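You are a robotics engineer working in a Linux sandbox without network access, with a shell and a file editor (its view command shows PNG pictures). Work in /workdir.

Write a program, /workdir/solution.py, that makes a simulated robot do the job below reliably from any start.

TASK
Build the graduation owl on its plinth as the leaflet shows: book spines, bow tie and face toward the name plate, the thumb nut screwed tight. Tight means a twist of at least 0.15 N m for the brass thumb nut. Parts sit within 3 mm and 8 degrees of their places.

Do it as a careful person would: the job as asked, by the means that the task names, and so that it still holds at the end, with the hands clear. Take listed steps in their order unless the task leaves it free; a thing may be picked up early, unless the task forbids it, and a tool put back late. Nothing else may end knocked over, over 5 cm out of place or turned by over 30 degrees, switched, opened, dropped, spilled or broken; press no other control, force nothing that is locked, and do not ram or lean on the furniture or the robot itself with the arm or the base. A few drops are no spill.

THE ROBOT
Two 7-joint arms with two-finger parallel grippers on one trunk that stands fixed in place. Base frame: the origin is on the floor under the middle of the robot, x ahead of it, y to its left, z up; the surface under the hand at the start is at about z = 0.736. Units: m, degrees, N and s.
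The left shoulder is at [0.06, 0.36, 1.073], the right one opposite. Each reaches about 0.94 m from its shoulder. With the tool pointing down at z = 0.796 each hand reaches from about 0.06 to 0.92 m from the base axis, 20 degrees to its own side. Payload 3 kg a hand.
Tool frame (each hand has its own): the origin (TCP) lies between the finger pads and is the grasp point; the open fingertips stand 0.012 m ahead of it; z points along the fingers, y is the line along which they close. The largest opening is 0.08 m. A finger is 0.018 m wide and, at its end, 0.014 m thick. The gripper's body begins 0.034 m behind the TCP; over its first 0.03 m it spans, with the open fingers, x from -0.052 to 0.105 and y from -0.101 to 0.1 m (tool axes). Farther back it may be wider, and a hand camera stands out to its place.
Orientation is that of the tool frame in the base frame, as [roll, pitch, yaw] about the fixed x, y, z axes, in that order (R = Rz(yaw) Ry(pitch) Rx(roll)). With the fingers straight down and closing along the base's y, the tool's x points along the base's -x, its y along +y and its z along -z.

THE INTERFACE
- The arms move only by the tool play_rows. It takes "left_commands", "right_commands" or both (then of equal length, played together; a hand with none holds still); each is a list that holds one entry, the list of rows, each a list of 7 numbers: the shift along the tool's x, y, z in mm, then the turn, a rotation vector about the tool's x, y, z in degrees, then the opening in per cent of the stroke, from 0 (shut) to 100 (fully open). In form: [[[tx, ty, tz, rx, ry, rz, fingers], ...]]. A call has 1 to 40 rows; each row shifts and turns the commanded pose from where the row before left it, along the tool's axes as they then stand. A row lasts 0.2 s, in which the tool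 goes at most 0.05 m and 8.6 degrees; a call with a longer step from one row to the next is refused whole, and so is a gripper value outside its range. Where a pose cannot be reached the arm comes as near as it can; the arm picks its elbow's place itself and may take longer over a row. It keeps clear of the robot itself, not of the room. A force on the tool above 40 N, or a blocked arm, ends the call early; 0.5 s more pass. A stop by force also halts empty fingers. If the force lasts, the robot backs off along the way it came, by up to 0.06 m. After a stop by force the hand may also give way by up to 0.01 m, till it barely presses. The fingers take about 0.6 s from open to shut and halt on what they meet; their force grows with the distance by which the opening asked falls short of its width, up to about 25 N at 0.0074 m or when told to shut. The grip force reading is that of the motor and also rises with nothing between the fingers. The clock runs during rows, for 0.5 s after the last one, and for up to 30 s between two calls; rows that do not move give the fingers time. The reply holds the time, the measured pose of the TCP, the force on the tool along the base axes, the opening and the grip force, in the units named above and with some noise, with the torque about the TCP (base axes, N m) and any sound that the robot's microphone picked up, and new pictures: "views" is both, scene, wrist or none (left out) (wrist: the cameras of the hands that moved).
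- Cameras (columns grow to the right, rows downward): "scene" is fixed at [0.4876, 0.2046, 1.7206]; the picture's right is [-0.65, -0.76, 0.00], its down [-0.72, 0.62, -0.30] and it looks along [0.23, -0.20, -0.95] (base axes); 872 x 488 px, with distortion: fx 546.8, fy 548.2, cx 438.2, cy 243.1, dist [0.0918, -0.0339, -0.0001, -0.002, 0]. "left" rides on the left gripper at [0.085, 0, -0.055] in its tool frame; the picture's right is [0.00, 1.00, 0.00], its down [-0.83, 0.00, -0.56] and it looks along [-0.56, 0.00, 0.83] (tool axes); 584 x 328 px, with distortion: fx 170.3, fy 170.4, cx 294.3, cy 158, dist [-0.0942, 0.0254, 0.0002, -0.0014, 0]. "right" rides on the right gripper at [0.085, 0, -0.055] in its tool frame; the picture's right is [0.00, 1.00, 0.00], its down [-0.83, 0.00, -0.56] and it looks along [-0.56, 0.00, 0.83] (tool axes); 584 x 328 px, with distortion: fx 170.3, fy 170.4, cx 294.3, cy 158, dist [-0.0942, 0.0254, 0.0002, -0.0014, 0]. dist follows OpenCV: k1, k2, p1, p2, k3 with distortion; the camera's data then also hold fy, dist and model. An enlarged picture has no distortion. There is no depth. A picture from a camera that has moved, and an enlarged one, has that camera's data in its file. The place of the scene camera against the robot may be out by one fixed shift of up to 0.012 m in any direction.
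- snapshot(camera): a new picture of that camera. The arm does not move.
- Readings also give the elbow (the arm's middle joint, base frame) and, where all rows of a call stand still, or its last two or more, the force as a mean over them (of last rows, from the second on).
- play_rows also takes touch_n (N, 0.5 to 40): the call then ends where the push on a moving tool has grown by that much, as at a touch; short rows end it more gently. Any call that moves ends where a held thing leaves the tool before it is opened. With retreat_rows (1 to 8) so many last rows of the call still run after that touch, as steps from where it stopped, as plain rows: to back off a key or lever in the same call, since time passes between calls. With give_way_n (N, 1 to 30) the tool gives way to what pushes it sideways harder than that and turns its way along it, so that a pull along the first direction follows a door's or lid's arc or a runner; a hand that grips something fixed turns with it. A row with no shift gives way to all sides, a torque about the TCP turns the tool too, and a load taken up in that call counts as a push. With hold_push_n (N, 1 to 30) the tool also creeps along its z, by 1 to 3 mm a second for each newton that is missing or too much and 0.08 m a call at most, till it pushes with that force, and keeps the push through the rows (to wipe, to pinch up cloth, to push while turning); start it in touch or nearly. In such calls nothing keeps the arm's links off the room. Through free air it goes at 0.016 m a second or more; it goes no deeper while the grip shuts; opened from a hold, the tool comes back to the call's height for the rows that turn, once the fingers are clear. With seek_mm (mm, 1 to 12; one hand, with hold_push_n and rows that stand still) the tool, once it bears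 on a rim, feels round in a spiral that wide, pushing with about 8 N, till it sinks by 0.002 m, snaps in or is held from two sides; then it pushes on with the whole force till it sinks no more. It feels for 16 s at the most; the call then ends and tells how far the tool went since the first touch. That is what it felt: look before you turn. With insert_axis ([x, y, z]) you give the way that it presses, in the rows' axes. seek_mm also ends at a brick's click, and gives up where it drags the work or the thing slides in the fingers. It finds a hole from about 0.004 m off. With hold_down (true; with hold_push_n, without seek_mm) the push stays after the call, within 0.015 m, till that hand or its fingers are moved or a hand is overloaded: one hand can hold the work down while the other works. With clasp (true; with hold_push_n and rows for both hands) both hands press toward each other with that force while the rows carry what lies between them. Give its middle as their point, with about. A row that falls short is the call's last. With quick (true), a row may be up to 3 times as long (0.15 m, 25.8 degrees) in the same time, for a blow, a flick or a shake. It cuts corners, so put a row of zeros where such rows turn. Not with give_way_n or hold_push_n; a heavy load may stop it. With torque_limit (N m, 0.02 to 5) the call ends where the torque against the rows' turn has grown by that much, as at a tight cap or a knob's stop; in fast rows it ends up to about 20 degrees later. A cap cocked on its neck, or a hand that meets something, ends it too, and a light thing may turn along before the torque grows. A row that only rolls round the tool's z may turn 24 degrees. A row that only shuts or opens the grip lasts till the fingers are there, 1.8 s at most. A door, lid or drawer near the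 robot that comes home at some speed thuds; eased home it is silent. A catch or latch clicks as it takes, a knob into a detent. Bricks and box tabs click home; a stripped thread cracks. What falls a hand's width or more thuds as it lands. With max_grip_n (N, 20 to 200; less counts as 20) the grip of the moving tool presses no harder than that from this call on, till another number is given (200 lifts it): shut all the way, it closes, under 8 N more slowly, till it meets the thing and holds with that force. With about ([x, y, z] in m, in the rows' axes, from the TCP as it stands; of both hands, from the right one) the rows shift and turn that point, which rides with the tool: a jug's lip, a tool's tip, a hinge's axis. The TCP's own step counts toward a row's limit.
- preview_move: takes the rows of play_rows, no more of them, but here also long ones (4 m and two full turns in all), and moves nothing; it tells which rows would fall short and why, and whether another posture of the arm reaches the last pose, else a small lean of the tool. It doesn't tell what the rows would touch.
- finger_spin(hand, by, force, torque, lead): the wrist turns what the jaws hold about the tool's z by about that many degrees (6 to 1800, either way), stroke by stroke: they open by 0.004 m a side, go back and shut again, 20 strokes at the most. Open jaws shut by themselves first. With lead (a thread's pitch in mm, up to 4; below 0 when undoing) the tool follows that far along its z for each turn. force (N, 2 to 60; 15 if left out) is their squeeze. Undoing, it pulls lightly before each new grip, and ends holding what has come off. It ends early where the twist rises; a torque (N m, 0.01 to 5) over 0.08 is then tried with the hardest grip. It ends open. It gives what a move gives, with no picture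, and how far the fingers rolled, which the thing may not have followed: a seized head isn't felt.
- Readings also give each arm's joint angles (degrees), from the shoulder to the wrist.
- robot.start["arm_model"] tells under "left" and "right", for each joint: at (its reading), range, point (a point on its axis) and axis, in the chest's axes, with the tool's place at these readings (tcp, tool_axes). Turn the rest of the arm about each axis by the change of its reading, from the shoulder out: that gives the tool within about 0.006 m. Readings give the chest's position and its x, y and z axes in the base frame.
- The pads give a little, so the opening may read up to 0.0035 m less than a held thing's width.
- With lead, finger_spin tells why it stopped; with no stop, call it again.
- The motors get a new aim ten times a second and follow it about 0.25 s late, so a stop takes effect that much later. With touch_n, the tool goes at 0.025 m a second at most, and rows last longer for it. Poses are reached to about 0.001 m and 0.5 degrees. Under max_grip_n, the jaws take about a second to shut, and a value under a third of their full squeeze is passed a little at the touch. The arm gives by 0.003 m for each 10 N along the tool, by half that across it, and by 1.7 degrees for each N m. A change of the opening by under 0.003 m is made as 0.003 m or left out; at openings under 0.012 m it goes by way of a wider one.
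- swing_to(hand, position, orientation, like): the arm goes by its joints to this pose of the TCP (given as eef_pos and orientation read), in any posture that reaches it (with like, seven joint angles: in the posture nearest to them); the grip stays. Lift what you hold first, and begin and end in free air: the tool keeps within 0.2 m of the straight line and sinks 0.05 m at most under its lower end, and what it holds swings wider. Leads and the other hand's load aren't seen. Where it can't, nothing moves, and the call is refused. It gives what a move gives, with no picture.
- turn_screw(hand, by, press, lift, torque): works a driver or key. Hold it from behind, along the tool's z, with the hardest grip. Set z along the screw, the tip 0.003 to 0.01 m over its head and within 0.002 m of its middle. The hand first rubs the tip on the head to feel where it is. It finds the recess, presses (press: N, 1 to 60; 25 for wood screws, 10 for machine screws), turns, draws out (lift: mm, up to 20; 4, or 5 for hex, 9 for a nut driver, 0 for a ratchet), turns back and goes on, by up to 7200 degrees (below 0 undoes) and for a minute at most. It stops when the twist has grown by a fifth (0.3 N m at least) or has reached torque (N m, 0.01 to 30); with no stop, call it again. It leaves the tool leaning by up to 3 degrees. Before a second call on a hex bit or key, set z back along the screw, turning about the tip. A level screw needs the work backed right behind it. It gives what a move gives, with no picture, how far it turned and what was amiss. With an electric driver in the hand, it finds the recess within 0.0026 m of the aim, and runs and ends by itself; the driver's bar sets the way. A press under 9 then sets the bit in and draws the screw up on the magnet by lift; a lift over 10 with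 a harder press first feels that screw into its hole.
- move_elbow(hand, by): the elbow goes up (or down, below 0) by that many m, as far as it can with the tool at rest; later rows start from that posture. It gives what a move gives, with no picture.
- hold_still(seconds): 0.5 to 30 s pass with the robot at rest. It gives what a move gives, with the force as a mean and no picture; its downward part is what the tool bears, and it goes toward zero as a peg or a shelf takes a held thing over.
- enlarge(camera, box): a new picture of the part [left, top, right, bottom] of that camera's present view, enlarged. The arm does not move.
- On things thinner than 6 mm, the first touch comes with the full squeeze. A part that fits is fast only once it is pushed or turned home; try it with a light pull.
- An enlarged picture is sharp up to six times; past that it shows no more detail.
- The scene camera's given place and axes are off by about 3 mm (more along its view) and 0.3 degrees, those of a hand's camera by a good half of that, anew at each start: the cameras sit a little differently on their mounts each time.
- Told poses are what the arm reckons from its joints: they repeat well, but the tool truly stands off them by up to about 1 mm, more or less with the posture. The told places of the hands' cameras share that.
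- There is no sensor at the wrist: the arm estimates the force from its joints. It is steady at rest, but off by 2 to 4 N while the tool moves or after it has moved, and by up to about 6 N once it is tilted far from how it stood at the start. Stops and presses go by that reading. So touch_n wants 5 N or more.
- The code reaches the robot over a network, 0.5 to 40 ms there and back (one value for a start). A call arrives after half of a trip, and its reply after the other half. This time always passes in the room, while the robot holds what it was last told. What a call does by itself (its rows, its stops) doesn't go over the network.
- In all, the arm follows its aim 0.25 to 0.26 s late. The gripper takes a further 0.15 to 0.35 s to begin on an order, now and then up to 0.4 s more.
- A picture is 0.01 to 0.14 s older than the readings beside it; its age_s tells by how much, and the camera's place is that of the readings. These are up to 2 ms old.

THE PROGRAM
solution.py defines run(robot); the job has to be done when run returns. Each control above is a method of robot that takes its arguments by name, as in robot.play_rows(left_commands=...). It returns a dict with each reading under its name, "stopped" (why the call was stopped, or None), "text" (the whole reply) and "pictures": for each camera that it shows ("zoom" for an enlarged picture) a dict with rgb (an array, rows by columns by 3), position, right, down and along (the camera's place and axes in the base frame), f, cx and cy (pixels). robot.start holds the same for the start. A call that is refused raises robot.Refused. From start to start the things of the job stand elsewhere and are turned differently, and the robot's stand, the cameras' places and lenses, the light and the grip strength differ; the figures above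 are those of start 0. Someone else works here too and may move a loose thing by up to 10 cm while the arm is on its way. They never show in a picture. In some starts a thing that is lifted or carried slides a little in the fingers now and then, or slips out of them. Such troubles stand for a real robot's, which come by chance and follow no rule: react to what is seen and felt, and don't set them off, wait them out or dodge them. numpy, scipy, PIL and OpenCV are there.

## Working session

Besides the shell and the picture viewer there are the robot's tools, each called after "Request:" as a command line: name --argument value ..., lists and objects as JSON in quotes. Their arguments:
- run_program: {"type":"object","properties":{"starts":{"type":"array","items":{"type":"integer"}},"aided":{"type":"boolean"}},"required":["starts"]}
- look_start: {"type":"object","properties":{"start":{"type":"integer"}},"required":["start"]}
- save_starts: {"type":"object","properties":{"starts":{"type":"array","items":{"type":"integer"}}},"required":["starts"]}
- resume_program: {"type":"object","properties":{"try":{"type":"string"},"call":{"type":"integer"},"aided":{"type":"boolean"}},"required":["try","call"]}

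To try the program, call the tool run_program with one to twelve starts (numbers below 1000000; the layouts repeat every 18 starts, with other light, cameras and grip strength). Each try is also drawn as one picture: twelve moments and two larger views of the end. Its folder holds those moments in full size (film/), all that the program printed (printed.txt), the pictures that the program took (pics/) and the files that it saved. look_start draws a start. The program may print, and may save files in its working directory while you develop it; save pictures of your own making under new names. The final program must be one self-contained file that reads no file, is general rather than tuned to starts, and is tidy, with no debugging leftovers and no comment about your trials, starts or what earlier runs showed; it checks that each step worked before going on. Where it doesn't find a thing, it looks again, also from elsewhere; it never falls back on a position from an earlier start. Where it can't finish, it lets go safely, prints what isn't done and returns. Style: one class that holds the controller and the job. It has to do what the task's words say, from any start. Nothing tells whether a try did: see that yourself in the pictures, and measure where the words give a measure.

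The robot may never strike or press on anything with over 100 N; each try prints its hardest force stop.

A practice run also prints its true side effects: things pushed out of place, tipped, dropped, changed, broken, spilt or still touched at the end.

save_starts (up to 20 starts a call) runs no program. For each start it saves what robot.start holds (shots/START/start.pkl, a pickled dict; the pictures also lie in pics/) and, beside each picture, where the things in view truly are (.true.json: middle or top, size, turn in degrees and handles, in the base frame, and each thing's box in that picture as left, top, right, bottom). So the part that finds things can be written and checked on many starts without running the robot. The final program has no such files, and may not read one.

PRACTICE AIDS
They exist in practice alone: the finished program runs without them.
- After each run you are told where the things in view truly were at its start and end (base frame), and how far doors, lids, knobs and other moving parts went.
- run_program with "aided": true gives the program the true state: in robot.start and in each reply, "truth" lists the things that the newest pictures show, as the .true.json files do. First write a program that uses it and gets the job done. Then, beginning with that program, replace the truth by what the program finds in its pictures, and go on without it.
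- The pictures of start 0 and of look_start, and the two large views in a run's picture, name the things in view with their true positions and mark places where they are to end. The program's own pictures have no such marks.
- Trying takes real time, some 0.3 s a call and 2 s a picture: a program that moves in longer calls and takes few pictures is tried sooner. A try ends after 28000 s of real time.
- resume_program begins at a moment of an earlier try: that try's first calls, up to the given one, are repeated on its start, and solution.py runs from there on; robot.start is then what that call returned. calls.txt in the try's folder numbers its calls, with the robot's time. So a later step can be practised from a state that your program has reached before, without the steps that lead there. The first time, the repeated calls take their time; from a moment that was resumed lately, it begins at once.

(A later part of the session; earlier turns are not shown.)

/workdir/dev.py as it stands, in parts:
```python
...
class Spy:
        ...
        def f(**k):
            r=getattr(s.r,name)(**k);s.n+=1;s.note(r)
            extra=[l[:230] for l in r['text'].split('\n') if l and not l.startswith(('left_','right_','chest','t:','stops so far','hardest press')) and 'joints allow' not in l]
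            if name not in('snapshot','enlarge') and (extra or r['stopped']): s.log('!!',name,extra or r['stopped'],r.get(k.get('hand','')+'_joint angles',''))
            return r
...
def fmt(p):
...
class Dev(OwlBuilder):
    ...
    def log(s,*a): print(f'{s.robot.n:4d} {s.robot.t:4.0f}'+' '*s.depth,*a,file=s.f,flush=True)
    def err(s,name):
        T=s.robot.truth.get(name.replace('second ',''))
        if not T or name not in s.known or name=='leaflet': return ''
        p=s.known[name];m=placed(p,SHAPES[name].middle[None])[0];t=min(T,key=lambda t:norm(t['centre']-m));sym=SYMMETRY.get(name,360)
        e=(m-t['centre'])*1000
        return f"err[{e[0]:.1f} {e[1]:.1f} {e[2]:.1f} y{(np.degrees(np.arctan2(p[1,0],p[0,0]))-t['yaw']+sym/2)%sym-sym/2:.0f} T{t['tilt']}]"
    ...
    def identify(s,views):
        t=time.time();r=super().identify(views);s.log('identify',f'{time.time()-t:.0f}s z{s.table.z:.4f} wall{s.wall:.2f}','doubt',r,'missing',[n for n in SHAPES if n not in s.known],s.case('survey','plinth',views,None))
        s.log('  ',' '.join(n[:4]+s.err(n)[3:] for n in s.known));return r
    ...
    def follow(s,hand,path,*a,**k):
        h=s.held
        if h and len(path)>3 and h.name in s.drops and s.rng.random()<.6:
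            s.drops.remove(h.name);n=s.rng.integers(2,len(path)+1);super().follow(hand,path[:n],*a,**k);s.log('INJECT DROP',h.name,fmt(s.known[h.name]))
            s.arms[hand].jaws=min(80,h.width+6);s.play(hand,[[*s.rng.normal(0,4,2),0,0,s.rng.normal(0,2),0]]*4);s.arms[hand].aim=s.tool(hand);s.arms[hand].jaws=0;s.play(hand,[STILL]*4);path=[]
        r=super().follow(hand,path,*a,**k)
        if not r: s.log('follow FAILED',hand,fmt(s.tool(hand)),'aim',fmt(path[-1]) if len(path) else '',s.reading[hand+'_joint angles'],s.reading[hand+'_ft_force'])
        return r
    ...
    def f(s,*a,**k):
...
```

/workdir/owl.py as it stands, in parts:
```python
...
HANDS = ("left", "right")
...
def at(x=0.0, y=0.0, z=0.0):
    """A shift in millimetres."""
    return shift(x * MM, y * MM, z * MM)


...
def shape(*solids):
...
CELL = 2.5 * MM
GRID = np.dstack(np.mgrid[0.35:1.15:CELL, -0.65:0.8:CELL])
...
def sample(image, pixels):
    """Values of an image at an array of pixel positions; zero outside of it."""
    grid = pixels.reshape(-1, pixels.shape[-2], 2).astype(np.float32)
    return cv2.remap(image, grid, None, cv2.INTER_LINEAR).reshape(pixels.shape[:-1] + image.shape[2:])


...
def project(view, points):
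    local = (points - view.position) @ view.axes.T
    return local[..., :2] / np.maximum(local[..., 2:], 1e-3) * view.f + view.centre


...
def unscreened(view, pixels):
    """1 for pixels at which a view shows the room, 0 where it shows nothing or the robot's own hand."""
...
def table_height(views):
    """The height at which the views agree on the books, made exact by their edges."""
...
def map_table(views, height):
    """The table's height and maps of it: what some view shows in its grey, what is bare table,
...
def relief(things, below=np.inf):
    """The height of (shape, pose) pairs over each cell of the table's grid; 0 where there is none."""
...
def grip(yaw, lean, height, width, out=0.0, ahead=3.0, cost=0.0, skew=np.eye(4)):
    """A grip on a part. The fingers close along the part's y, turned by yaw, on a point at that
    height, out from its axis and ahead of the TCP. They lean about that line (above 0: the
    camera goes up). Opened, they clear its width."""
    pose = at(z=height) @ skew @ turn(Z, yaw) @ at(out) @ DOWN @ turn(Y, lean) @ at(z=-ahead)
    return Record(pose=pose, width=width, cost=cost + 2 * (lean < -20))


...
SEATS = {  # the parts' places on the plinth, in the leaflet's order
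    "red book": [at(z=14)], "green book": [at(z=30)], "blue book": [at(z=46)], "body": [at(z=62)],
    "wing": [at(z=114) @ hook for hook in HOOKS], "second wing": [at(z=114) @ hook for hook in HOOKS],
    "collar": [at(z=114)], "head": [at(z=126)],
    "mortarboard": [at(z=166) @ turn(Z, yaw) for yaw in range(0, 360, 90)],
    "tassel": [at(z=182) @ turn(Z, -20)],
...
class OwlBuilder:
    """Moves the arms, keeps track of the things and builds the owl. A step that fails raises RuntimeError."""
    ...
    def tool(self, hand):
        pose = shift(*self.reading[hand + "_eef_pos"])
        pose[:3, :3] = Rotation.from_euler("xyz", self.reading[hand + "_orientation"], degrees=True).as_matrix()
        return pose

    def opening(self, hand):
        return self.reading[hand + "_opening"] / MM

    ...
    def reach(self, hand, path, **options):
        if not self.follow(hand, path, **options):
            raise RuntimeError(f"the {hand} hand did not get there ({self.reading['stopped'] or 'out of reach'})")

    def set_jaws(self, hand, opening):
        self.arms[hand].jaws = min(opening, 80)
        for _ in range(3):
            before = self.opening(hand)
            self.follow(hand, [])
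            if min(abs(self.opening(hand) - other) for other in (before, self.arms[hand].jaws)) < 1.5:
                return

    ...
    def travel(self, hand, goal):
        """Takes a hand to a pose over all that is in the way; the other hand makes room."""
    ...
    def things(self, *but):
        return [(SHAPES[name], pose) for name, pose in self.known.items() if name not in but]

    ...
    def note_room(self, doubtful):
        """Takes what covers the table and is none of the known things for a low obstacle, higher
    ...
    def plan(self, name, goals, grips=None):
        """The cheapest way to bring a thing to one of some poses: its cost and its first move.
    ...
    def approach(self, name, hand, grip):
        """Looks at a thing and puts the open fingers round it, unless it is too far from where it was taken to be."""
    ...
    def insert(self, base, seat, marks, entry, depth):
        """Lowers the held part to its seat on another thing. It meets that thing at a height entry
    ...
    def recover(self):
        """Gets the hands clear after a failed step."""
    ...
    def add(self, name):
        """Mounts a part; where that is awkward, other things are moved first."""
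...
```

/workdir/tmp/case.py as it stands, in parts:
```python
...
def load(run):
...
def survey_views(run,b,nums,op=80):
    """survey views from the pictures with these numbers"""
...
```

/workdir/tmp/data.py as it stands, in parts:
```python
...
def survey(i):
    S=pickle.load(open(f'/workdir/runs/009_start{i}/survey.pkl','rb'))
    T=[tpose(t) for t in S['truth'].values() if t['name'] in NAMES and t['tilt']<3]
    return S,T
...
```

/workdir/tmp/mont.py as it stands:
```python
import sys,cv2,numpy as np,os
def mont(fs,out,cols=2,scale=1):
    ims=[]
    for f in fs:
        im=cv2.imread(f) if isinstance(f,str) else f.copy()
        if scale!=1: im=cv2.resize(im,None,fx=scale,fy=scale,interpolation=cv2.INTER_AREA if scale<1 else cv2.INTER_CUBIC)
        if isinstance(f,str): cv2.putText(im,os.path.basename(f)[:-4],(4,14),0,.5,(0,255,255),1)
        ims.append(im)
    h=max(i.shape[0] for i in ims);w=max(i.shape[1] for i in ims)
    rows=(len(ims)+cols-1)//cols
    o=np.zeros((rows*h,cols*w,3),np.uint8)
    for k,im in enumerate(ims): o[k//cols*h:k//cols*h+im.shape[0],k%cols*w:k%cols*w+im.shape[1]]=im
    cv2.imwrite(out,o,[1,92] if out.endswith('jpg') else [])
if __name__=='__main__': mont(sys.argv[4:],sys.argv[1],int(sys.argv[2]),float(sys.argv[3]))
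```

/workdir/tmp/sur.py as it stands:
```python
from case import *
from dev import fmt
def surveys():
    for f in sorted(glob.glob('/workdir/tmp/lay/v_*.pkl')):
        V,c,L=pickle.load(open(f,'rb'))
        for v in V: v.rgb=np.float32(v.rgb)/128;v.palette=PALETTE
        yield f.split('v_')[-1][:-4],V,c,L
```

```bash
cd /workdir; cat tmp/data.py | head -40; cat > solution.py <<'E'
import sys; sys.path.insert(0,'/workdir')
import dev
from dev import *
def job(d):
    d.survey()
    rng=np.random.default_rng()
    names=[n for n in SEATS if n in d.known and n!='tassel' and d.known[n][2,2]>.99]
    moves={}
    for n in names:
        m=d.plan(n,[d.known[n]])
        if m.cost<5: moves[n]=m
    seen=set()
    for k in range(14):
        if not moves: break
        n=list(moves)[k%len(moves)];m=moves[n];hand=m.hand
        try:
            if n not in seen:
                if not d.approach(n,hand,m.grip): del moves[n];continue
                seen.add(n)
            else:
                d.arms[hand].jaws=min(80,m.grip.width+12);d.travel(hand,at(z=45)@d.known[n]@m.grip.pose);d.reach(hand,[d.known[n]@m.grip.pose],touch_n=9)
            full=rng.random()<.5
            d.set_jaws(hand,0 if full else m.grip.width-5)
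            op=d.opening(hand);F=d.reading[hand+'_gripper_force']
            if abs(op+1-m.grip.width)>3.4: d.log('EXP bad grip',n,op);d.set_jaws(hand,70);d.follow(hand,[at(z=60)@d.tool(hand)]);del moves[n];continue
            T=d.known[n]@m.grip.pose
            ok=d.follow(hand,[at(z=20)@T],pace=8) and d.follow(hand,[at(z=200)@T],pace=20) and d.follow(hand,[at(z=2)@T],pace=20)
            if ok and d.opening(hand)>op-2:
                d.log('EXP fine',n,'full' if full else 'part',f'{op:.1f}',F)
            else:
                p=d.tool(hand)[:3,3]-T[:3,3];why=d.reading['stopped'];d.robot.hold_still(seconds=1)
                d.robot.snapshot(camera='scene');d.robot.snapshot(camera=hand)
                d.log('EXP SLIP',n,'full' if full else 'part',f'{op:.1f}',F,'at',p*1000,d.err(n),'z',T[:3,2],'x',T[:3,0],str(why)[:30]);del moves[n]
                d.follow(hand,[at(z=200)@T]);continue
            d.set_jaws(hand,m.grip.width+11);d.follow(hand,[at(z=50)@T])
            if 'wing' in n: seen.discard(n)
        except RuntimeError as e:
            d.log('EXP err',n,e);moves.pop(n,None);d.recover()
def run(robot): dev.run(robot,job)
E
```

```text
import sys; sys.path[:0]=['/workdir','/workdir/tmp']
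import pickle,time
from owl import *
from mont import mont
np.set_printoptions(precision=2,suppress=True,linewidth=170)
NAMES={'owl plinth':'plinth','red wooden book':'red book','green wooden book':'green book','blue wooden book':'blue book','owl body':'body','owl wing':'wing','bow tie collar':'collar','owl head':'head','mortarboard':'mortarboard','gold tassel':'tassel','brass thumb nut':'nut','wing stand':'stand','owl leaflet':'leaflet'}
def tpose(t):
    n=NAMES[t['name']]; m=SHAPES[n].middle
    if n=='leaflet': m=np.array([0,.0965,.1325])
    return n,shift(*t['centre'])@turn(Z,t['yaw'])@shift(*-m)
def survey(i):
    S=pickle.load(open(f'/workdir/runs/009_start{i}/survey.pkl','rb'))
    T=[tpose(t) for t in S['truth'].values() if t['name'] in NAMES and t['tilt']<3]
    return S,T
def close():
    L=[l for l in pickle.load(open('/workdir/runs/004_start9/log.pkl','rb')) if 'dist' not in l[2]]
    def F(n,x,y,yaw,z=0):
        m=SHAPES[n].middle; return shift(x,y,.731+z)@turn(Z,yaw)@shift(-m[0],-m[1],0)
    return {n:(F(n,*a),L[i:j]) for n,a,i,j in [('red book',(.554,.433,12),0,5),('body',(.666,.517,-21),5,10),('head',(.697,.432,-3),10,15),('wing',(.669,.356,24),15,20),('collar',(.616,.169,61),20,25),('nut',(.669,-.037,0),25,30),('tassel',(.669,.067,-96,.046),30,35),('mortarboard',(.763,.032,169),35,39),('plinth',(.73,.178,-36),41,51)]}
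def show(v): return np.clip(v.rgb[...,::-1]*165,0,255).astype(np.uint8).copy()
def draw(v,items,others=(),im=None,crop=False,s=1):
    im=show(v) if im is None else im
    if s!=1: im=cv2.resize(im,None,fx=s,fy=s,interpolation=cv2.INTER_CUBIC)
    for form,pose in items:
        p=visible_edges(form,pose,v,others,2000)[0]
        for u in (project(v,p)+.5)*s-.5: cv2.circle(im,tuple(np.round(u*16).astype(int)),6,(0,255,0),-1,cv2.LINE_AA,4)
    if crop:
        q=project(v,placed(pose,form.corners))*s;c=(q.min(0)+q.max(0))/2
        im=cv2.getRectSubPix(im,(crop,crop),tuple(np.round(c)+.5))
    return im
def dif(a,b):
    return np.r_[(a[:3,3]-b[:3,3])*1000,rotvec(a@inv(b))]
def calib(S):
    off={}
    for h in HANDS:
        out=[]
        for hh,tool,op,z in S['fingers']:
            if hh!=h: continue
            f=pad_shape(op*1000);v=make_view(z)
            best=max((fit(f,tool@at(0,dy,dz),[v],(3,3,3,.01,.01,.01),reach=3*MM) for dy in(-2,0,2) for dz in (-2,0,2)),key=lambda a:a[1])
```

Request:
run_program --starts '[1001,1003,1004,1005]' --aided true

```text
start 1001: the program ran to its end; ended at 343 s after 214 calls; force stops 0; side effects: none; picture: runs/035_start1001/film.png
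truly, at the start (base frame, m): owl plinth middle [0.643, -0.081, 0.842], turned 179.0 degrees; red wooden book middle [0.638, 0.092, 0.751], turned 120.0 degrees; green wooden book middle [0.622, 0.241, 0.751], turned -30.0 degrees; blue wooden book middle [0.901, 0.217, 0.751], turned -174.0 degrees; owl body middle [0.749, 0.214, 0.769], turned -100.0 degrees; owl wing middle [0.603, -0.245, 0.766], turned -171.0 degrees; owl wing middle [0.759, 0.031, 0.766], turned -106.0 degrees; bow tie collar middle [0.594, -0.341, 0.749], turned -97.0 degrees; owl head middle [0.805, -0.054, 0.763], turned -124.0 degrees; mortarboard middle [0.849, -0.302, 0.751], turned 167.0 degrees; gold tassel middle [0.704, -0.182, 0.779], turned -91.0 degrees; brass thumb nut middle [0.796, -0.189, 0.751], turned 130.0 degrees; wing stand middle [0.669, -0.18, 0.772], turned -91.0 degrees; crayon box middle [0.588, -0.408, 0.756], turned -95.0 degrees; raisin box middle [0.585, -0.503, 0.756], turned -92.0 degrees; sticker box middle [0.582, -0.598, 0.756], turned -89.0 degrees
truly, at the end (base frame, m): owl plinth middle [0.643, -0.081, 0.842], turned 179.0 degrees; red wooden book middle [0.638, 0.091, 0.751], turned 120.0 degrees; green wooden book middle [0.622, 0.24, 0.751], turned -30.0 degrees; blue wooden book middle [0.899, 0.218, 0.751], turned -173.0 degrees; owl body middle [0.748, 0.214, 0.769], turned -100.0 degrees; owl wing middle [0.617, -0.243, 0.749], turned -171.0 degrees; owl wing middle [0.783, 0.047, 0.752], turned 128.0 degrees; bow tie collar middle [0.594, -0.341, 0.749], turned -97.0 degrees; owl head middle [0.805, -0.054, 0.763], turned -124.0 degrees; mortarboard middle [0.849, -0.302, 0.751], turned 167.0 degrees; gold tassel middle [0.704, -0.182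, 0.779], turned -91.0 degrees; brass thumb nut middle [0.797, -0.19, 0.751], turned 130.0 degrees; wing stand middle [0.669, -0.18, 0.772], turned -91.0 degrees; owl leaflet middle [1.026, -0.107, 0.876], turned -92.0 degrees; crayon box middle [0.588, -0.408, 0.756], turned -95.0 degrees; folded yellow t-shirt middle [0.856, -0.509, 0.778], turned -91.0 degrees

start 1003: the program ran to its end; ended at 383 s after 211 calls; force stops 0; side effects: none; picture: runs/035_start1003/film.png
truly, at the start (base frame, m): owl plinth middle [0.751, 0.084, 0.843], turned -13.0 degrees; red wooden book middle [0.689, 0.24, 0.753], turned -160.0 degrees; green wooden book middle [0.901, 0.39, 0.753], turned 120.0 degrees; blue wooden book middle [0.622, 0.387, 0.753], turned 32.0 degrees; owl body middle [0.723, 0.338, 0.771], turned 166.0 degrees; owl wing middle [0.861, -0.146, 0.768], turned -51.0 degrees; owl wing middle [0.804, -0.069, 0.768], turned -129.0 degrees; bow tie collar middle [0.623, 0.105, 0.751], turned -75.0 degrees; owl head middle [0.816, 0.201, 0.765], turned 154.0 degrees; mortarboard middle [0.726, -0.147, 0.753], turned 30.0 degrees; gold tassel middle [0.753, -0.033, 0.781], turned -93.0 degrees; brass thumb nut middle [0.854, 0.066, 0.753], turned 101.0 degrees; crayon box middle [0.602, -0.254, 0.758], turned -94.0 degrees; raisin box middle [0.601, -0.349, 0.758], turned -91.0 degrees; wing stand middle [0.718, -0.03, 0.774], turned -93.0 degrees; sticker box middle [0.599, -0.444, 0.758], turned -88.0 degrees
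truly, at the end (base frame, m): owl plinth middle [0.751, 0.084, 0.843], turned -13.0 degrees; red wooden book middle [0.689, 0.241, 0.753], turned -160.0 degrees; green wooden book middle [0.901, 0.39, 0.753], turned 120.0 degrees; blue wooden book middle [0.623, 0.387, 0.753], turned 32.0 degrees; owl body middle [0.722, 0.338, 0.771], turned 167.0 degrees; owl wing middle [0.855, -0.131, 0.753], turned 4.0 degrees; owl wing middle [0.804, -0.069, 0.768], turned -129.0 degrees; bow tie collar middle [0.624, 0.104, 0.751], turned -75.0 degrees; owl head middle [0.816, 0.201, 0.765], turned 154.0 degrees; mortarboard middle [0.726, -0.146, 0.753], turned 29.0 degrees; gold tassel middle [0.753, -0.033, 0.781], turned -93.0 degrees; brass thumb nut middle [0.854, 0.066, 0.753], turned 101.0 degrees; raisin box middle [0.601, -0.349, 0.758], turned -91.0 degrees; sticker box middle [0.599, -0.444, 0.758], turned -88.0 degrees; crayon box middle [0.602, -0.254, 0.758], turned -94.0 degrees; wing stand middle [0.718, -0.03, 0.774], turned -93.0 degrees

start 1004: the program ran to its end; ended at 375 s after 226 calls; force stops 0; side effects: none; picture: runs/035_start1004/film.png
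truly, at the start (base frame, m): owl plinth middle [0.722, 0.257, 0.832], turned 31.0 degrees; red wooden book middle [0.588, 0.158, 0.742], turned 143.0 degrees; green wooden book middle [0.656, 0.395, 0.742], turned 99.0 degrees; blue wooden book middle [0.866, 0.067, 0.742], turned -123.0 degrees; owl body middle [0.878, 0.385, 0.76], turned 76.0 degrees; owl wing middle [0.805, -0.113, 0.757], turned -170.0 degrees; owl wing middle [0.613, 0.304, 0.757], turned -7.0 degrees; bow tie collar middle [0.601, 0.023, 0.74], turned -147.0 degrees; owl head middle [0.775, 0.407, 0.754], turned -38.0 degrees; mortarboard middle [0.635, -0.141, 0.742], turned -107.0 degrees; gold tassel middle [0.766, 0.053, 0.77], turned -79.0 degrees; brass thumb nut middle [0.681, 0.16, 0.741], turned -173.0 degrees; crayon box middle [0.603, -0.272, 0.747], turned -92.0 degrees; wing stand middle [0.731, 0.047, 0.763], turned -79.0 degrees; raisin box middle [0.604, -0.367, 0.747], turned -89.0 degrees; gift tray middle [0.832, -0.364, 0.749], turned -89.0 degrees
truly, at the end (base frame, m): owl plinth middle [0.722, 0.257, 0.832], turned 31.0 degrees; red wooden book middle [0.587, 0.156, 0.742], turned 143.0 degrees; green wooden book middle [0.656, 0.395, 0.742], turned 99.0 degrees; blue wooden book middle [0.866, 0.067, 0.742], turned -123.0 degrees; owl body middle [0.878, 0.384, 0.76], turned 75.0 degrees; owl wing middle [0.81, -0.135, 0.749], turned -167.0 degrees; owl wing middle [0.614, 0.324, 0.749], turned -5.0 degrees; bow tie collar middle [0.603, 0.023, 0.74], turned -147.0 degrees; owl head middle [0.772, 0.406, 0.754], turned -36.0 degrees; mortarboard middle [0.634, -0.141, 0.742], turned -107.0 degrees; gold tassel middle [0.766, 0.053, 0.77], turned -79.0 degrees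; brass thumb nut middle [0.682, 0.161, 0.741], turned -173.0 degrees; wing stand middle [0.731, 0.047, 0.763], turned -79.0 degrees; raisin box middle [0.604, -0.367, 0.747], turned -89.0 degrees; sticker box middle [0.606, -0.462, 0.747], turned -86.0 degrees; crayon box middle [0.603, -0.272, 0.747], turned -92.0 degrees

start 1005: the program ran to its end; ended at 358 s after 213 calls; force stops 0; side effects: none; picture: runs/035_start1005/film.png
truly, at the start (base frame, m): owl plinth middle [0.753, 0.026, 0.839], turned -147.0 degrees; red wooden book middle [0.645, 0.176, 0.748], turned -172.0 degrees; green wooden book middle [0.639, 0.282, 0.748], turned -122.0 degrees; blue wooden book middle [0.819, 0.184, 0.748], turned 12.0 degrees; owl body middle [0.753, 0.273, 0.766], turned 25.0 degrees; owl wing middle [0.601, -0.109, 0.764], turned -25.0 degrees; owl wing middle [0.625, -0.23, 0.764], turned -178.0 degrees; bow tie collar middle [0.616, 0.074, 0.746], turned -124.0 degrees; owl head middle [0.93, 0.253, 0.76], turned -130.0 degrees; mortarboard middle [0.838, -0.241, 0.748], turned -97.0 degrees; gold tassel middle [0.778, -0.122, 0.776], turned -91.0 degrees; brass thumb nut middle [0.873, -0.119, 0.748], turned 107.0 degrees; crayon box middle [0.636, -0.365, 0.753], turned -89.0 degrees; raisin box middle [0.642, -0.46, 0.753], turned -86.0 degrees; sticker box middle [0.649, -0.555, 0.753], turned -83.0 degrees; wing stand middle [0.743, -0.121, 0.769], turned -91.0 degrees
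truly, at the end (base frame, m): owl plinth middle [0.753, 0.026, 0.839], turned -147.0 degrees; red wooden book middle [0.646, 0.176, 0.748], turned -172.0 degrees; green wooden book middle [0.639, 0.282, 0.748], turned -122.0 degrees; blue wooden book middle [0.819, 0.184, 0.748], turned 12.0 degrees; owl body middle [0.758, 0.26, 0.766], turned 24.0 degrees; owl wing middle [0.591, -0.071, 0.747], turned -115.0 degrees; owl wing middle [0.624, -0.23, 0.764], turned -178.0 degrees; bow tie collar middle [0.617, 0.072, 0.746], turned -123.0 degrees; owl head middle [0.93, 0.253, 0.76], turned -130.0 degrees; mortarboard middle [0.839, -0.24, 0.748], turned -97.0 degrees; gold tassel middle [0.778, -0.122, 0.776], turned -91.0 degrees; brass thumb nut middle [0.873, -0.119, 0.748], turned 107.0 degrees; crayon box middle [0.636, -0.365, 0.753], turned -89.0 degrees; raisin box middle [0.642, -0.46, 0.753], turned -86.0 degrees; sticker box middle [0.649, -0.555, 0.753], turned -83.0 degrees; wing stand middle [0.743, -0.121, 0.769], turned -91.0 degrees
```

```bash
cd /workdir; grep -h "EXP\|END" runs/035*/log.txt | sed 's/  */ /g' | cut -c1-170
```

```text
 66 71 EXP fine red book full 55.4 36.1
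 79 92 EXP fine green book full 53.3 36.1
 92 115 EXP fine blue book part 51.5 21.0
 107 139 EXP fine body full 53.6 36.1
 120 160 EXP fine wing full 34.2 36.1
 134 185 EXP fine second wing part 34.6 18.0
 147 206 EXP fine collar part 41.4 17.9
 154 222 EXP err head the wing is not where it was
 167 250 EXP fine nut part 24.1 17.5
 179 276 EXP fine red book full 55.4 36.0
 188 294 EXP fine green book full 53.3 35.3
 198 310 EXP SLIP blue book part 51.5 21.2 at [ 0.5 -0.2 20.1] err[1.1 -0.7 -0.4 y-1 T0] z [ 0.6 0.1 -0.8] x [0.8 0.1 0.6] stopped in row 5 (left hand): 
 203 322 EXP err second wing the second wing is not where it was
 212 341 EXP fine nut part 24.1 17.7
 214 343 END real 275 built 0
 66 72 EXP fine red book full 55.6 22.1
 79 97 EXP fine blue book part 51.4 21.6
 92 123 EXP fine body full 53.6 22.0
 106 152 EXP fine wing part 33.9 21.5
 120 179 EXP fine collar full 26.2 22.5
 134 207 EXP fine red book full 55.6 22.1
 143 230 EXP fine blue book full 51.4 21.7
 152 252 EXP fine body full 53.6 22.0
 166 282 EXP fine wing part 33.9 21.9
 176 307 EXP fine collar part 26.2 21.6
 190 333 EXP fine mortarboard full 55.6 21.8
 200 358 EXP fine red book full 55.6 22.1
 209 381 EXP fine blue book part 51.4 21.9
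 211 383 END real 310 built 0
 66 77 EXP fine red book full 55.4 28.7
 79 98 EXP fine green book part 53.6 17.4
 92 120 EXP fine body part 53.3 18.0
 108 151 EXP fine wing full 34.2 28.9
 122 177 EXP fine second wing full 34.2 28.8
 135 198 EXP fine collar full 25.9 28.6
 149 223 EXP fine head part 54.7 16.6
 163 249 EXP fine mortarboard part 55.4 16.9
 177 276 EXP fine nut full 23.4 29.1
 186 295 EXP fine red book full 55.4 29.1
 195 315 EXP fine green book full 53.3 28.9
 205 335 EXP fine body part 53.3 17.6
 219 362 EXP fine wing part 34.6 16.9
 225 373 EXP err second wing the second wing is not where it was
 226 375 END real 308 built 0
 66 71 EXP fine red book part 55.4 27.2
 79 92 EXP fine green book part 53.3 26.8
 95 115 EXP SLIP body part 53.6 26.2 at [ -0.1 0.2 122.7] err[-5.7 13.2 0.5 y1 T0] z [-0. 0. -1.] x [-0.9 -0.4 0. ] stopped in row 4 (left hand): 
 110 142 EXP fine second wing part 34.3 21.9
 124 167 EXP fine collar full 25.7 44.7
 138 194 EXP fine mortarboard full 55.1 44.9
 148 221 EXP fine red book part 55.4 26.6
 157 240 EXP fine green book full 53.3 44.8
 171 268 EXP fine wing full 34.1 45.0
 176 273 EXP err second wing the wing is not where it was
 185 298 EXP fine red book full 55.1 44.9
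 194 316 EXP fine green book part 53.3 26.9
 202 332 EXP err wing the wing is not where it was
 211 356 EXP fine green book part 53.3 27.1
 213 358 END real 287 built 0
```

```bash
cd /workdir; python tmp/mont.py tmp/m.jpg 3 0.8 runs/033_start1001/pics/{571,576}_zoom.png runs/034_start1001/pics/{619,674}_zoom.png runs/034_start1004/pics/{527,725}_zoom.png runs/034_start1005/pics/{184,189}_zoom.png runs/034_start1004/pics/484_zoom.png
```

```text
[ WARN:0@0.007] global loadsave.cpp:275 findDecoder imread_('runs/033_start1001/pics/571_zoom.png'): can't open/read file: check file path/integrity
Traceback (most recent call last):
  File "/workdir/tmp/mont.py", line 14, in <module>
    if __name__=='__main__': mont(sys.argv[4:],sys.argv[1],int(sys.argv[2]),float(sys.argv[3]))
                             ~~~~^^^^^^^^^^^^^^^^^^^^^^^^^^^^^^^^^^^^^^^^^^^^^^^^^^^^^^^^^^^^^^
  File "/workdir/tmp/mont.py", line 6, in mont
    if scale!=1: im=cv2.resize(im,None,fx=scale,fy=scale,interpolation=cv2.INTER_AREA if scale<1 else cv2.INTER_CUBIC)
                    ~~~~~~~~~~^^^^^^^^^^^^^^^^^^^^^^^^^^^^^^^^^^^^^^^^^^^^^^^^^^^^^^^^^^^^^^^^^^^^^^^^^^^^^^^^^^^^^^^^
cv2.error: OpenCV(4.12.0) /io/opencv/modules/imgproc/src/resize.cpp:4208: error: (-215:Assertion failed) !ssize.empty() in function 'resize'
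```

View /workdir/tmp/m.jpg

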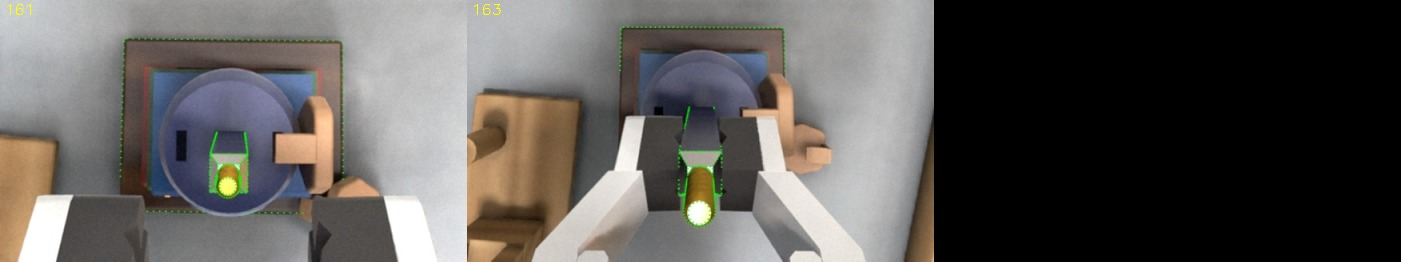

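```bash
cd /workdir; ls runs/033_start1001/pics | grep "^5[67].*png" | tr '\n' ' '; python tmp/mont.py tmp/m.jpg 3 0.8 runs/033_start1001/pics/{570,575}_zoom.png runs/034_start1001/ov/{084,088}.jpg runs/034_start1004/ov/{106,132}.jpg runs/034_start1005/ov/029.jpg runs/034_start1004/ov/094.jpg runs/034_start1001/ov/076.jpg
```

```text
561_zoom.png 563_zoom.png 569_right.png 570_zoom.png 573_zoom.png 576_right.png 577_zoom.png 579_zoom.png [ WARN:0@0.022] global loadsave.cpp:275 findDecoder imread_('runs/033_start1001/pics/575_zoom.png'): can't open/read file: check file path/integrity
Traceback (most recent call last):
  File "/workdir/tmp/mont.py", line 14, in <module>
    if __name__=='__main__': mont(sys.argv[4:],sys.argv[1],int(sys.argv[2]),float(sys.argv[3]))
                             ~~~~^^^^^^^^^^^^^^^^^^^^^^^^^^^^^^^^^^^^^^^^^^^^^^^^^^^^^^^^^^^^^^
  File "/workdir/tmp/mont.py", line 6, in mont
    if scale!=1: im=cv2.resize(im,None,fx=scale,fy=scale,interpolation=cv2.INTER_AREA if scale<1 else cv2.INTER_CUBIC)
                    ~~~~~~~~~~^^^^^^^^^^^^^^^^^^^^^^^^^^^^^^^^^^^^^^^^^^^^^^^^^^^^^^^^^^^^^^^^^^^^^^^^^^^^^^^^^^^^^^^^
cv2.error: OpenCV(4.12.0) /io/opencv/modules/imgproc/src/resize.cpp:4208: error: (-215:Assertion failed) !ssize.empty() in function 'resize'
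```

```bash
cd /workdir; python tmp/mont.py tmp/m.jpg 3 0.8 runs/033_start1001/pics/{579,584}_zoom.png runs/034_start1001/ov/{084,088}.jpg runs/034_start1004/ov/{106,132}.jpg runs/034_start1005/ov/029.jpg runs/034_start1004/ov/094.jpg runs/034_start1001/ov/076.jpg
```

```text
(no output)
```

View /workdir/tmp/m.jpg

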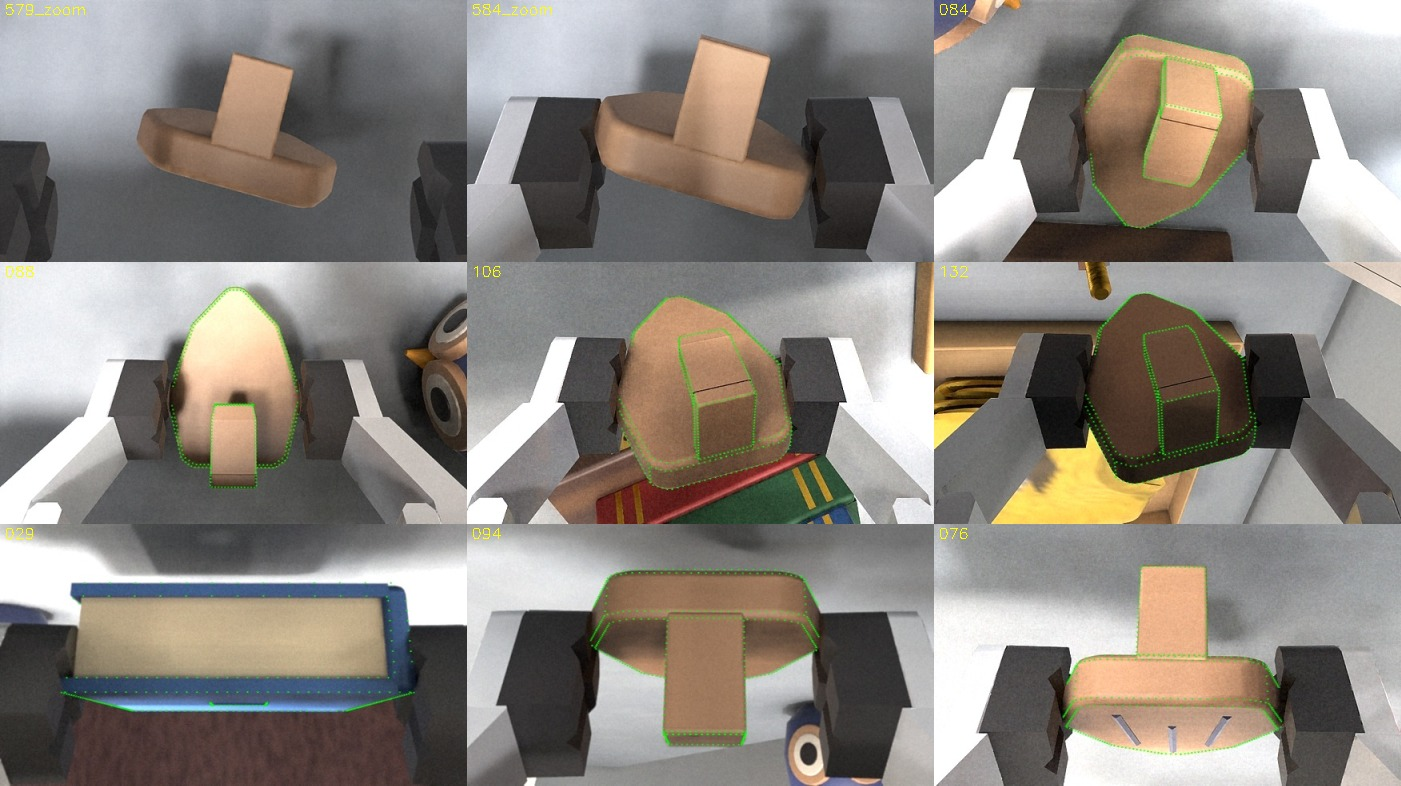

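```bash
cd /workdir/tmp; cat sim.py; ls lay dead | head -40 | tr '\n' ' '; tail -22 sim_plain.txt | cut -c1-260; cat why.py
```

```text
"""kinematic rehearsal of the job: python sim.py mode [layouts]"""
from case import *
from dev import fmt
from multiprocessing import Pool
import owl
SRC={0:'019_start0',3:'019_start3',4:'019_start4',6:'019_start6',10:'019_start10',11:'019_start11',9:'020_start27',15:'020_start33',19:'020_start19',25:'020_start25',30:'020_start30'}
SRC.update({k:f'026_start{k}' for k in(1,2,5,7,8,12)});SRC.update({k:f'030_start{k}' for k in(13,14,16,17)})
class Sim(OwlBuilder):
    drop=None;verbose=0
    def survey(s,*w):
        s.known.update(s.lost);s.lost={}
        if 'plinth' in s.known: s.note('plinth',s.known['plinth'])
    def recover(s): pass
    def withdraw(s): pass
    def scatter(s,name,rests,r0,r1):
        p=s.known[name];cloud=s.cloud(name)
        for _ in range(200):
            a=s.rng.uniform(0,6.3);spot=p[:2,3]+s.rng.uniform(r0,r1)*np.array([np.cos(a),np.sin(a)])
            P=turned_about(name,spot,s.table.z,[rests[s.rng.integers(len(rests))]]);q=P[s.rng.integers(len(P))]
            c=tuple(np.int32((spot-GRID[0,0])/CELL))
            if .55<spot[0]<.9 and s.table.bare[c] and spot[1]<np.max(s.sites,0)[1]+.02 and rise_needed([(SHAPES[name],q)],cloud,0,.006)<=0: s.note(name,q);return
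    def pick(s,name,hand,grip):
        s.tried[hand,id(grip)]+=1
        if s.mode=='move' and name not in s.hit and name not in('plinth','tassel') and s.rng.random()<.5:
            s.hit.add(name);s.scatter(name,RESTS[name][:1],.05,.1);s.o.append(f'{name}:moved');raise RuntimeError('x')
        s.table.bare |= widen(relief([(SHAPES[name], s.known[name])], s.table.z + 5 * MM), 5 * MM) > 0
        if s.mode=='drop' and name not in s.hit and name!='plinth' and s.rng.random()<.5:
            s.hit.add(name);s.scatter(name,RESTS[name][1:],.0,.1);s.o.append(f'{name}:drop{s.known[name][2,:3].round(1)}');raise RuntimeError('x')
        p=inv(grip.pose)@shift(*s.rng.normal(0,.0004,3))@turn(s.rng.normal(0,.7,3))
        s.held=Record(name=name,hand=hand,width=grip.width,prior=p,pose=p,quality=SURE);s.note(name,at(z=20)@s.known[name])
        s.o.append(f'{name[:3]}{s.last.cost:.0f}')
    def plan(s,name,*a):
        t=time.time();s.last=super().plan(name,*a)
        if s.verbose: print('plan',name,fmt(s.known[name]),fmt(s.last),f'{time.time()-t:.1f}s')
        return s.last
    def put_down(s,goal):
        n=s.held.name;s.held=None;s.note(n,goal);s.o[-1]+='h' if goal[2,3]-s.table.z>.01 and goal[2,2]>.99 else '_' if goal[2,2]>.99 else '~'
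        if n=='plinth': s.o[-1]+=fmt(goal)
    def travel(s,*a): pass
    def lower(s,goal,*a): s.goal=goal
    def release(s):
        n=s.held.name;s.held=None;p=s.goal;f=SHAPES[n];up=p[:3,:3]@toppled(f,p[None,2,:3])[0];m=placed(p,f.middle[None])[0]
        p=shift(*m)@turn(unit(cross(up,Z)),np.degrees(np.arccos(min(1,up[2]))))@shift(*-m)@p
        s.lost[n]=settle(n,shift(z=s.table.z-placed(p,f.corners)[:,2].min())@p,s.table.z);s.o[-1]+=f'ASIDE{p[2,:3].round(1)}'
    def mount(s,goal):
        n=s.held.name;s.held=None;s.known[n]=goal;s.tight=True;assert s.accept(n)
    def persist(s,step,*names):
        s.tried.clear()
        for k in range(8):
            try: s.survey();return step(*names)
            except RuntimeError as e:
                if 'no grip' in str(e) or 'well' in str(e): break
        n=names[0];s.o.append(f'DEAD:{n}{fmt(s.known.get(n))}');s.held=None
        pickle.dump({k:v for k,v in vars(s).items() if k not in('robot','troubles')},open(f'/workdir/tmp/dead/{s.tag}_{n}.pkl','wb'))
        s.known[n]=s.places(n)[0];s.tight=True;s.accept(n)
def make(k,mode='plain',seed=0):
    st=pickle.load(open('/workdir/shots/0/start.pkl','rb'));b=Sim(Record(start=st,Refused=ZeroDivisionError));b.reading=dict(st)
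    if isinstance(k,str): vars(b).update(pickle.load(open(f'/workdir/tmp/dead/{k}.pkl','rb')));return b
    r=SRC[k];vars(b).update(pickle.load(open(f'/workdir/tmp/lay/{r}.pkl' if r<'021' else states(r)[1],'rb')))
    dz=b.known['red book'][2,3]-b.table.z;b.table.z+=dz
    for n,p in b.known.items():
        lo=placed(p,SHAPES[n].corners)[:,2].min()-b.table.z
        if abs(lo)<.006: b.known[n]=shift(z=-lo)@p
    b.mode,b.o,b.lost,b.hit,b.rng,b.tag=mode,[],{},set(),np.random.default_rng(seed*100+k),f'{mode}{seed}_{k}';return b
def one(a):
    cv2.setNumThreads(1);b=make(*a);t=time.time();owl.print=lambda *a:0;b.build()
    return f'{a[0]} {time.time()-t:.0f}s '+' '.join(b.o)
if __name__=='__main__':
    for l in Pool(2).imap(one,[(k,sys.argv[1],int(sys.argv[2])) for k in (list(map(int,sys.argv[3:])) or sorted(SRC))]): print(l,flush=True)
dead: drop1_0_nut.pkl drop1_1_nut.pkl drop1_2_nut.pkl drop1_4_nut.pkl drop2_0_mortarboard.pkl drop2_0_nut.pkl drop2_0_second wing.pkl drop2_0_wing.pkl drop2_10_mortarboard.pkl drop2_11_mortarboard.pkl drop2_11_nut.pkl drop2_11_second wing.pkl drop2_11_wing.pkl drop2_12_second wing.pkl drop2_1_mortarboard.pkl drop2_1_nut.pkl drop2_1_second wing.pkl drop2_2_mortarboard.pkl drop2_2_red book.pkl drop2_3_mortarboard.pkl drop2_3_second wing.pkl drop2_3_tassel.pkl drop2_3_wing.pkl drop2_4_head.pkl drop2_4_second wing.pkl drop2_4_tassel.pkl drop2_4_wing.pkl drop2_5_mortarboard.pkl drop2_5_second wing.pkl drop2_5_tassel.pkl drop2_5_wing.pkl drop2_6_mortarboard.pkl drop2_6_nut.pkl drop2_6_second wing.pkl drop2_7_nut.pkl drop2_8_nut.pkl drop2_9_nut.pkl drop2_9_wing.pkl move1_2_second wing.pkl 0 103s pli0_(595.1,27.7,733.7 y15.0 t0.0) red8_ red3 gre2 blu10_ blu3 bod2 win14h win6 sec17 col11 hea5 mor0 tas2 nut7_ nut0
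1 70s red9_ red2 gre8_ gre1 blu13_ blu1 bod4 pli1_(722.0,-4.9,736.4 y-90.0 t0.0) win2 sec24_ sec8 col3 hea3 mor0 tas2 nut17_ nut2
2 47s red12 gre4 blu8 bod2 pli0_(625.0,247.5,741.8 y90.0 t0.0) win14h win6 sec8 col1 hea4 mor2 tas2 nut13_ nut0
3 85s red10_ red3 gre1 blu8_ blu1 bod3 pli1_(775.8,75.3,743.4 y-90.0 t0.0) win10h win2 DEAD:second wing(544.2,-75.3,746.3 y-80.1 t67.3) col5 hea1 mor1 tas3 nut5
4 42s red4_ red3 gre10_ gre1 blu4 bod3 pli1_(723.3,39.5,737.6 y-120.0 t0.0) win3 sec11~ sec1 col17 hea7 mor2 tas3 DEAD:nut(850.9,44.4,737.6 y0.2 t0.0)
5 39s red10_ red3 gre10_ gre3 blu9 bod1 pli1_(775.0,242.5,736.4 y90.0 t0.0) win2 sec5 col7 hea6 mor2 tas2 nut0
6 87s red8_ red1 gre9_ gre1 pli1_(775.3,116.0,739.3 y-90.0 t0.0) blu19_ blu2 bod2 win12h win3 sec21_ sec2 col10 hea8 mor0 tas3 nut0
7 49s red12_ red5 gre3 blu8_ blu1 bod4 pli1_(602.5,80.0,739.6 y-135.0 t0.0) win2 sec22_ sec3 col1 hea5 mor0 tas3 nut0
8 48s pli1_(778.1,118.2,743.3 y105.0 t0.0) red2 gre8_ gre1 blu2 bod2 pli0_(660.0,265.0,743.3 y30.0 t0.0) win12h win3 sec13h sec10 col1 hea2 mor7 tas2 nut18_ nut8_ nut1
9 48s red11_ red4 gre11_ gre7 blu10_ blu3 bod4 pli0_(780.1,178.7,742.5 y75.0 t0.0) win4 sec13 col6 hea1 mor2 tas2 nut0
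10 68s red3 gre9_ gre2 blu14_ blu3 bod4 win9~ win0 sec18h sec4 col13_ col0 hea5 mor0 tas11h tas2 nut1
11 81s red10 gre12_ gre4 blu11_ blu3 bod4 win13 sec18h sec10 col7 hea8 mor0 tas2 nut7_ nut0
12 32s red7 gre4 blu10_ blu2 bod3 pli0_(655.0,360.0,740.2 y-105.0 t0.0) win16~ win0 sec1 hea5_ col11 hea5 mor0 tas3 nut0
13 66s red10_ red3 gre16_ gre2 blu9_ blu2 bod2 pli0_(635.0,285.0,738.1 y-75.0 t0.0) win17h win3 sec20h sec2 col1 hea0 mor8_ mor0 tas7 nut16_ nut1
14 51s pli0_(770.0,212.5,752.4 y90.0 t0.0) red6 gre3 blu17_ blu3 bod2 win7 sec12 col7 hea5 mor3 tas3 DEAD:nut(679.4,160.6,748.3 y5.3 t0.6)
15 69s red7 gre3 blu12_ blu2 bod2 pli1_(712.5,26.1,732.8 y-120.0 t0.0) win11h win3 sec13~ sec1 col7 hea6 mor0 tas3 nut10_ nut0
16 44s red2 gre3 blu9_ blu1 bod3 pli1_(737.5,32.5,745.6 y-120.0 t0.0) win13h win4 sec26_ sec4 col2 hea3 mor0 tas4 nut0
17 48s red11_ red4_ red7 gre9_ gre2 blu8_ blu1 bod4 pli1_(660.0,270.0,747.9 y75.0 t0.0) win5 sec19h sec4 col8_ col1 hea5 mor0 tas3 nut9_ nut0
19 68s red10_ red2 gre8_ gre1 blu13_ blu1 bod4 win1 sec29_ sec8 col3 hea8_ hea1 mor0 tas5 nut19_ nut4
25 43s red12_ red5 gre3 blu8_ blu1 bod4 pli1_(602.5,80.0,745.1 y-135.0 t0.0) win2 sec22_ sec5 col1 hea5 mor2 tas3 nut0
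30 63s red4 gre3 blu10_ blu2 bod3 pli0_(678.5,294.2,744.4 y-90.0 t0.0) win10 sec2 DEAD:collar(903.2,143.1,744.5 y-128.6 t0.0) hea17_ hea4 mor0 tas3 nut0
from sim import *
for tag in sys.argv[1:]:
    b=make(tag);n=tag.split('_',2)[2];G=GRIPS[n];P=b.known[n];c=b.rate(G,P)[0];cloud=b.cloud(n)
    print(tag,fmt(P),P[2,:3].round(2),'low',round((placed(P,SHAPES[n].corners)[:,2].min()-b.table.z)*1e3,1),'plinth',fmt(b.known['plinth']),'finite',np.isfinite(c).sum(),'spots',np.round(b.free_spots(n,5),2).tolist())
    ok=0
    for i,k in enumerate(np.argsort(c)[:150]):
        if np.isfinite(c[k]):
            h=HANDS[k//len(G)];g=G[k%len(G)];tool=P@g.pose
            hit={m:round(rise_needed(b.arm_at(h,tool,g.width+8),summit([(SHAPES[m],p)]),0,.0015)*1000) for m,p in b.known.items() if m!=n}
            hit['clutter']=round(rise_needed(b.arm_at(h,tool,g.width+8),b.clutter,0,.0015)*1000)
            H=b.hindrance(n,P,h,g,cloud,False);S=slips_over(SHAPES[n],P,g);good=S and np.isfinite(H);ok+=good
            if i<3 or good and ok<4: print(' ',h,fmt(g),'%.1f'%c[k],{m:v for m,v in hit.items() if v>0},round(H,1),S)
    e=b.rate(G,b.places(n)).min(0);print('  ok',ok,'goal',np.sort(e)[:5])
```

```bash
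cd /workdir/tmp; cat sv.py; cat maps.py
```

```text
"""first survey of runs, redone offline"""
from sur import *
import os
from multiprocessing import Pool
if os.environ.get('BL'): PALETTE[PAINT['black'],5]=float(os.environ['BL'])
def one(f):
    cv2.setNumThreads(1);run=f.split('v_')[-1][:-4]
    V,c,L=pickle.load(open(f,'rb'))
    for v in V: v.rgb=np.float32(v.rgb)/128;v.palette=PALETTE;v.screens=[(shape(*[solid('any',q.corners*1000,0) for q in f.solids]),p) for f,p in v.screens]
    b=builder(c);b.known={};b.built={};b.handled=set();b.sites=[];b.wall=.55
    t=time.process_time();b.table=map_table(V,table_height(V));Q={};f=b.find
    def find(n,v): r=f(n,v);Q[n]=r[0];return r
    b.find=find;dbt=b.identify(V);b.note_room(dbt);o=[]
    for n in SHAPES:
        T=c['truth'].get(n.replace('second ',''));e=''
        if n not in b.known: e='MISSING'
        elif T and n!='leaflet':
            p=b.known[n];m=placed(p,SHAPES[n].middle[None])[0];tt=min(T,key=lambda t:norm(t['centre']-m));sym=SYMMETRY.get(n,360)
            d=norm(m-tt['centre'])*1000;y=(np.degrees(np.arctan2(p[1,0],p[0,0]))-tt['yaw']+sym/2)%sym-sym/2
            if d>5 or (abs(y)>12 and tt['tilt']<30): e=f'ERR{d:.0f},{y:.0f}'
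        if e or n in dbt or n=='mortarboard': o.append(f"{n[:3]}{Q[n]:.2f}{'?'*(n in dbt)}{e}")
    return f"{run} {time.process_time()-t:.0f}s "+' '.join(o)
if __name__=='__main__':
    for l in Pool(2).imap(one,sorted(glob.glob('/workdir/tmp/lay/v_*.pkl'))): print(l,flush=True)
from case import *
ims=[]
for r in sys.argv[1:]:
    r,k=r.split(':');D=load(r);c=[c for c in D['cases'] if c['kind']=='survey'][int(k)];V=views(D,c)
    b=builder(c);b.table=t=map_table(V,c['z']);b.note_room([])
    P=np.dstack([GRID,np.full(GRID.shape[:2],c['z'])]);im=np.zeros(GRID.shape[:2]+(3,));w=np.zeros(GRID.shape[:2])+1e-9
    for v in V:
        s=unscreened(v,project(v,P))/norm(P-v.position,axis=-1)**6;im+=sample(v.rgb,project(v,P))*s[...,None];w+=s
    im=np.uint8(np.clip(im/w[...,None]*160,0,255))[...,::-1].copy()
    for m,col in((t.bulky,(0,0,255)),(t.bare,(0,255,0))): cv2.drawContours(im,cv2.findContours(np.uint8(m),cv2.RETR_LIST,1)[0],-1,col)
    for p in b.clutter[::5]: im[tuple(((p[:2]-GRID[0,0])/CELL).round().astype(int))]=(255,0,0) if p[2]<c['z']+.04 else (255,0,255)
    ims.append(cv2.resize(im[::-1,::-1],None,fx=1.3,fy=1.3))
mont(ims,'m.jpg',2)
```

```bash
cd /workdir/tmp; cat > m2.py <<'E'
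from case import *
import dev
from dev import fmt
run=sys.argv[1]
st=pickle.load(open('/workdir/shots/0/start.pkl','rb'));b=OwlBuilder(Record(start=st,Refused=KeyError));b.reading=dict(st)
for h in HANDS:
    a=b.arms[h];a.picture=st['pictures'][h];cam=np.eye(4);cam[:3]=np.transpose([a.picture[k] for k in ("right","down","along","position")]);a.mount=inv(b.tool(h))@cam
nums=sorted(int(f.split('/')[-1].split('_')[0]) for h in HANDS for f in glob.glob(f'/workdir/runs/{run}/pics/*_{h}.json'))
nums=[n for n in nums if all(glob.glob(f'/workdir/runs/{run}/pics/{n-k:03d}_zoom.json') for k in range(1,7))][:5]
V=survey_views(run,b,nums);b.table=t=map_table(V,table_height(V));d=b.identify(V);b.note_room(d);print(d,{n:fmt(p) for n,p in b.known.items()})
pickle.dump({k:getattr(b,k) for k in dev.KEEP},open(f'lay/{run}.pkl','wb'))
P=np.dstack([GRID,np.full(GRID.shape[:2],t.z)]);im=np.zeros(GRID.shape[:2]+(3,));w=np.zeros(GRID.shape[:2])+1e-9
for v in V:
    s=unscreened(v,project(v,P))/norm(P-v.position,axis=-1)**6;im+=sample(v.rgb,project(v,P))*s[...,None];w+=s
im=np.uint8(np.clip(im/w[...,None]*160,0,255))[...,::-1].copy()
for m,col in((t.bulky,(0,0,255)),(t.bare,(0,255,0)),(relief(b.things())>0,(0,255,255))): cv2.drawContours(im,cv2.findContours(np.uint8(m),cv2.RETR_LIST,1)[0],-1,col)
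for p in b.clutter[::2]: im[tuple(((p[:2]-GRID[0,0])/CELL).round().astype(int))]=(255,0,0) if p[2]<t.z+.04 else (255,0,255)
cv2.imwrite('m.jpg',cv2.resize(im[::-1,::-1],None,fx=2.2,fy=2.2))
E
python m2.py 033_start1000
```

```text
[] {'leaflet': '(887.5,127.5,733.0 y-85.0 t0.0)', 'plinth': '(585.9,219.0,733.0 y123.7 t0.0)', 'stand': '(649.0,-26.3,733.0 y-85.0 t0.0)', 'red book': '(710.5,177.4,733.0 y-90.0 t0.0)', 'green book': '(608.7,372.9,733.0 y163.2 t0.0)', 'blue book': '(797.9,74.3,733.0 y-115.3 t0.0)', 'body': '(755.5,355.8,733.0 y97.9 t0.0)', 'head': '(797.7,179.2,733.0 y85.3 t0.0)', 'mortarboard': '(725.9,-129.0,733.0 y63.9 t0.0)', 'tassel': '(684.7,-4.7,780.8 y-84.7 t0.5)', 'nut': '(598.9,-107.6,733.0 y1.7 t0.0)', 'collar': '(891.9,-156.9,733.0 y-71.9 t0.0)', 'wing': '(847.0,-26.3,732.8 y38.9 t0.0)', 'second wing': '(753.1,267.2,728.0 y31.7 t2.2)'}
```

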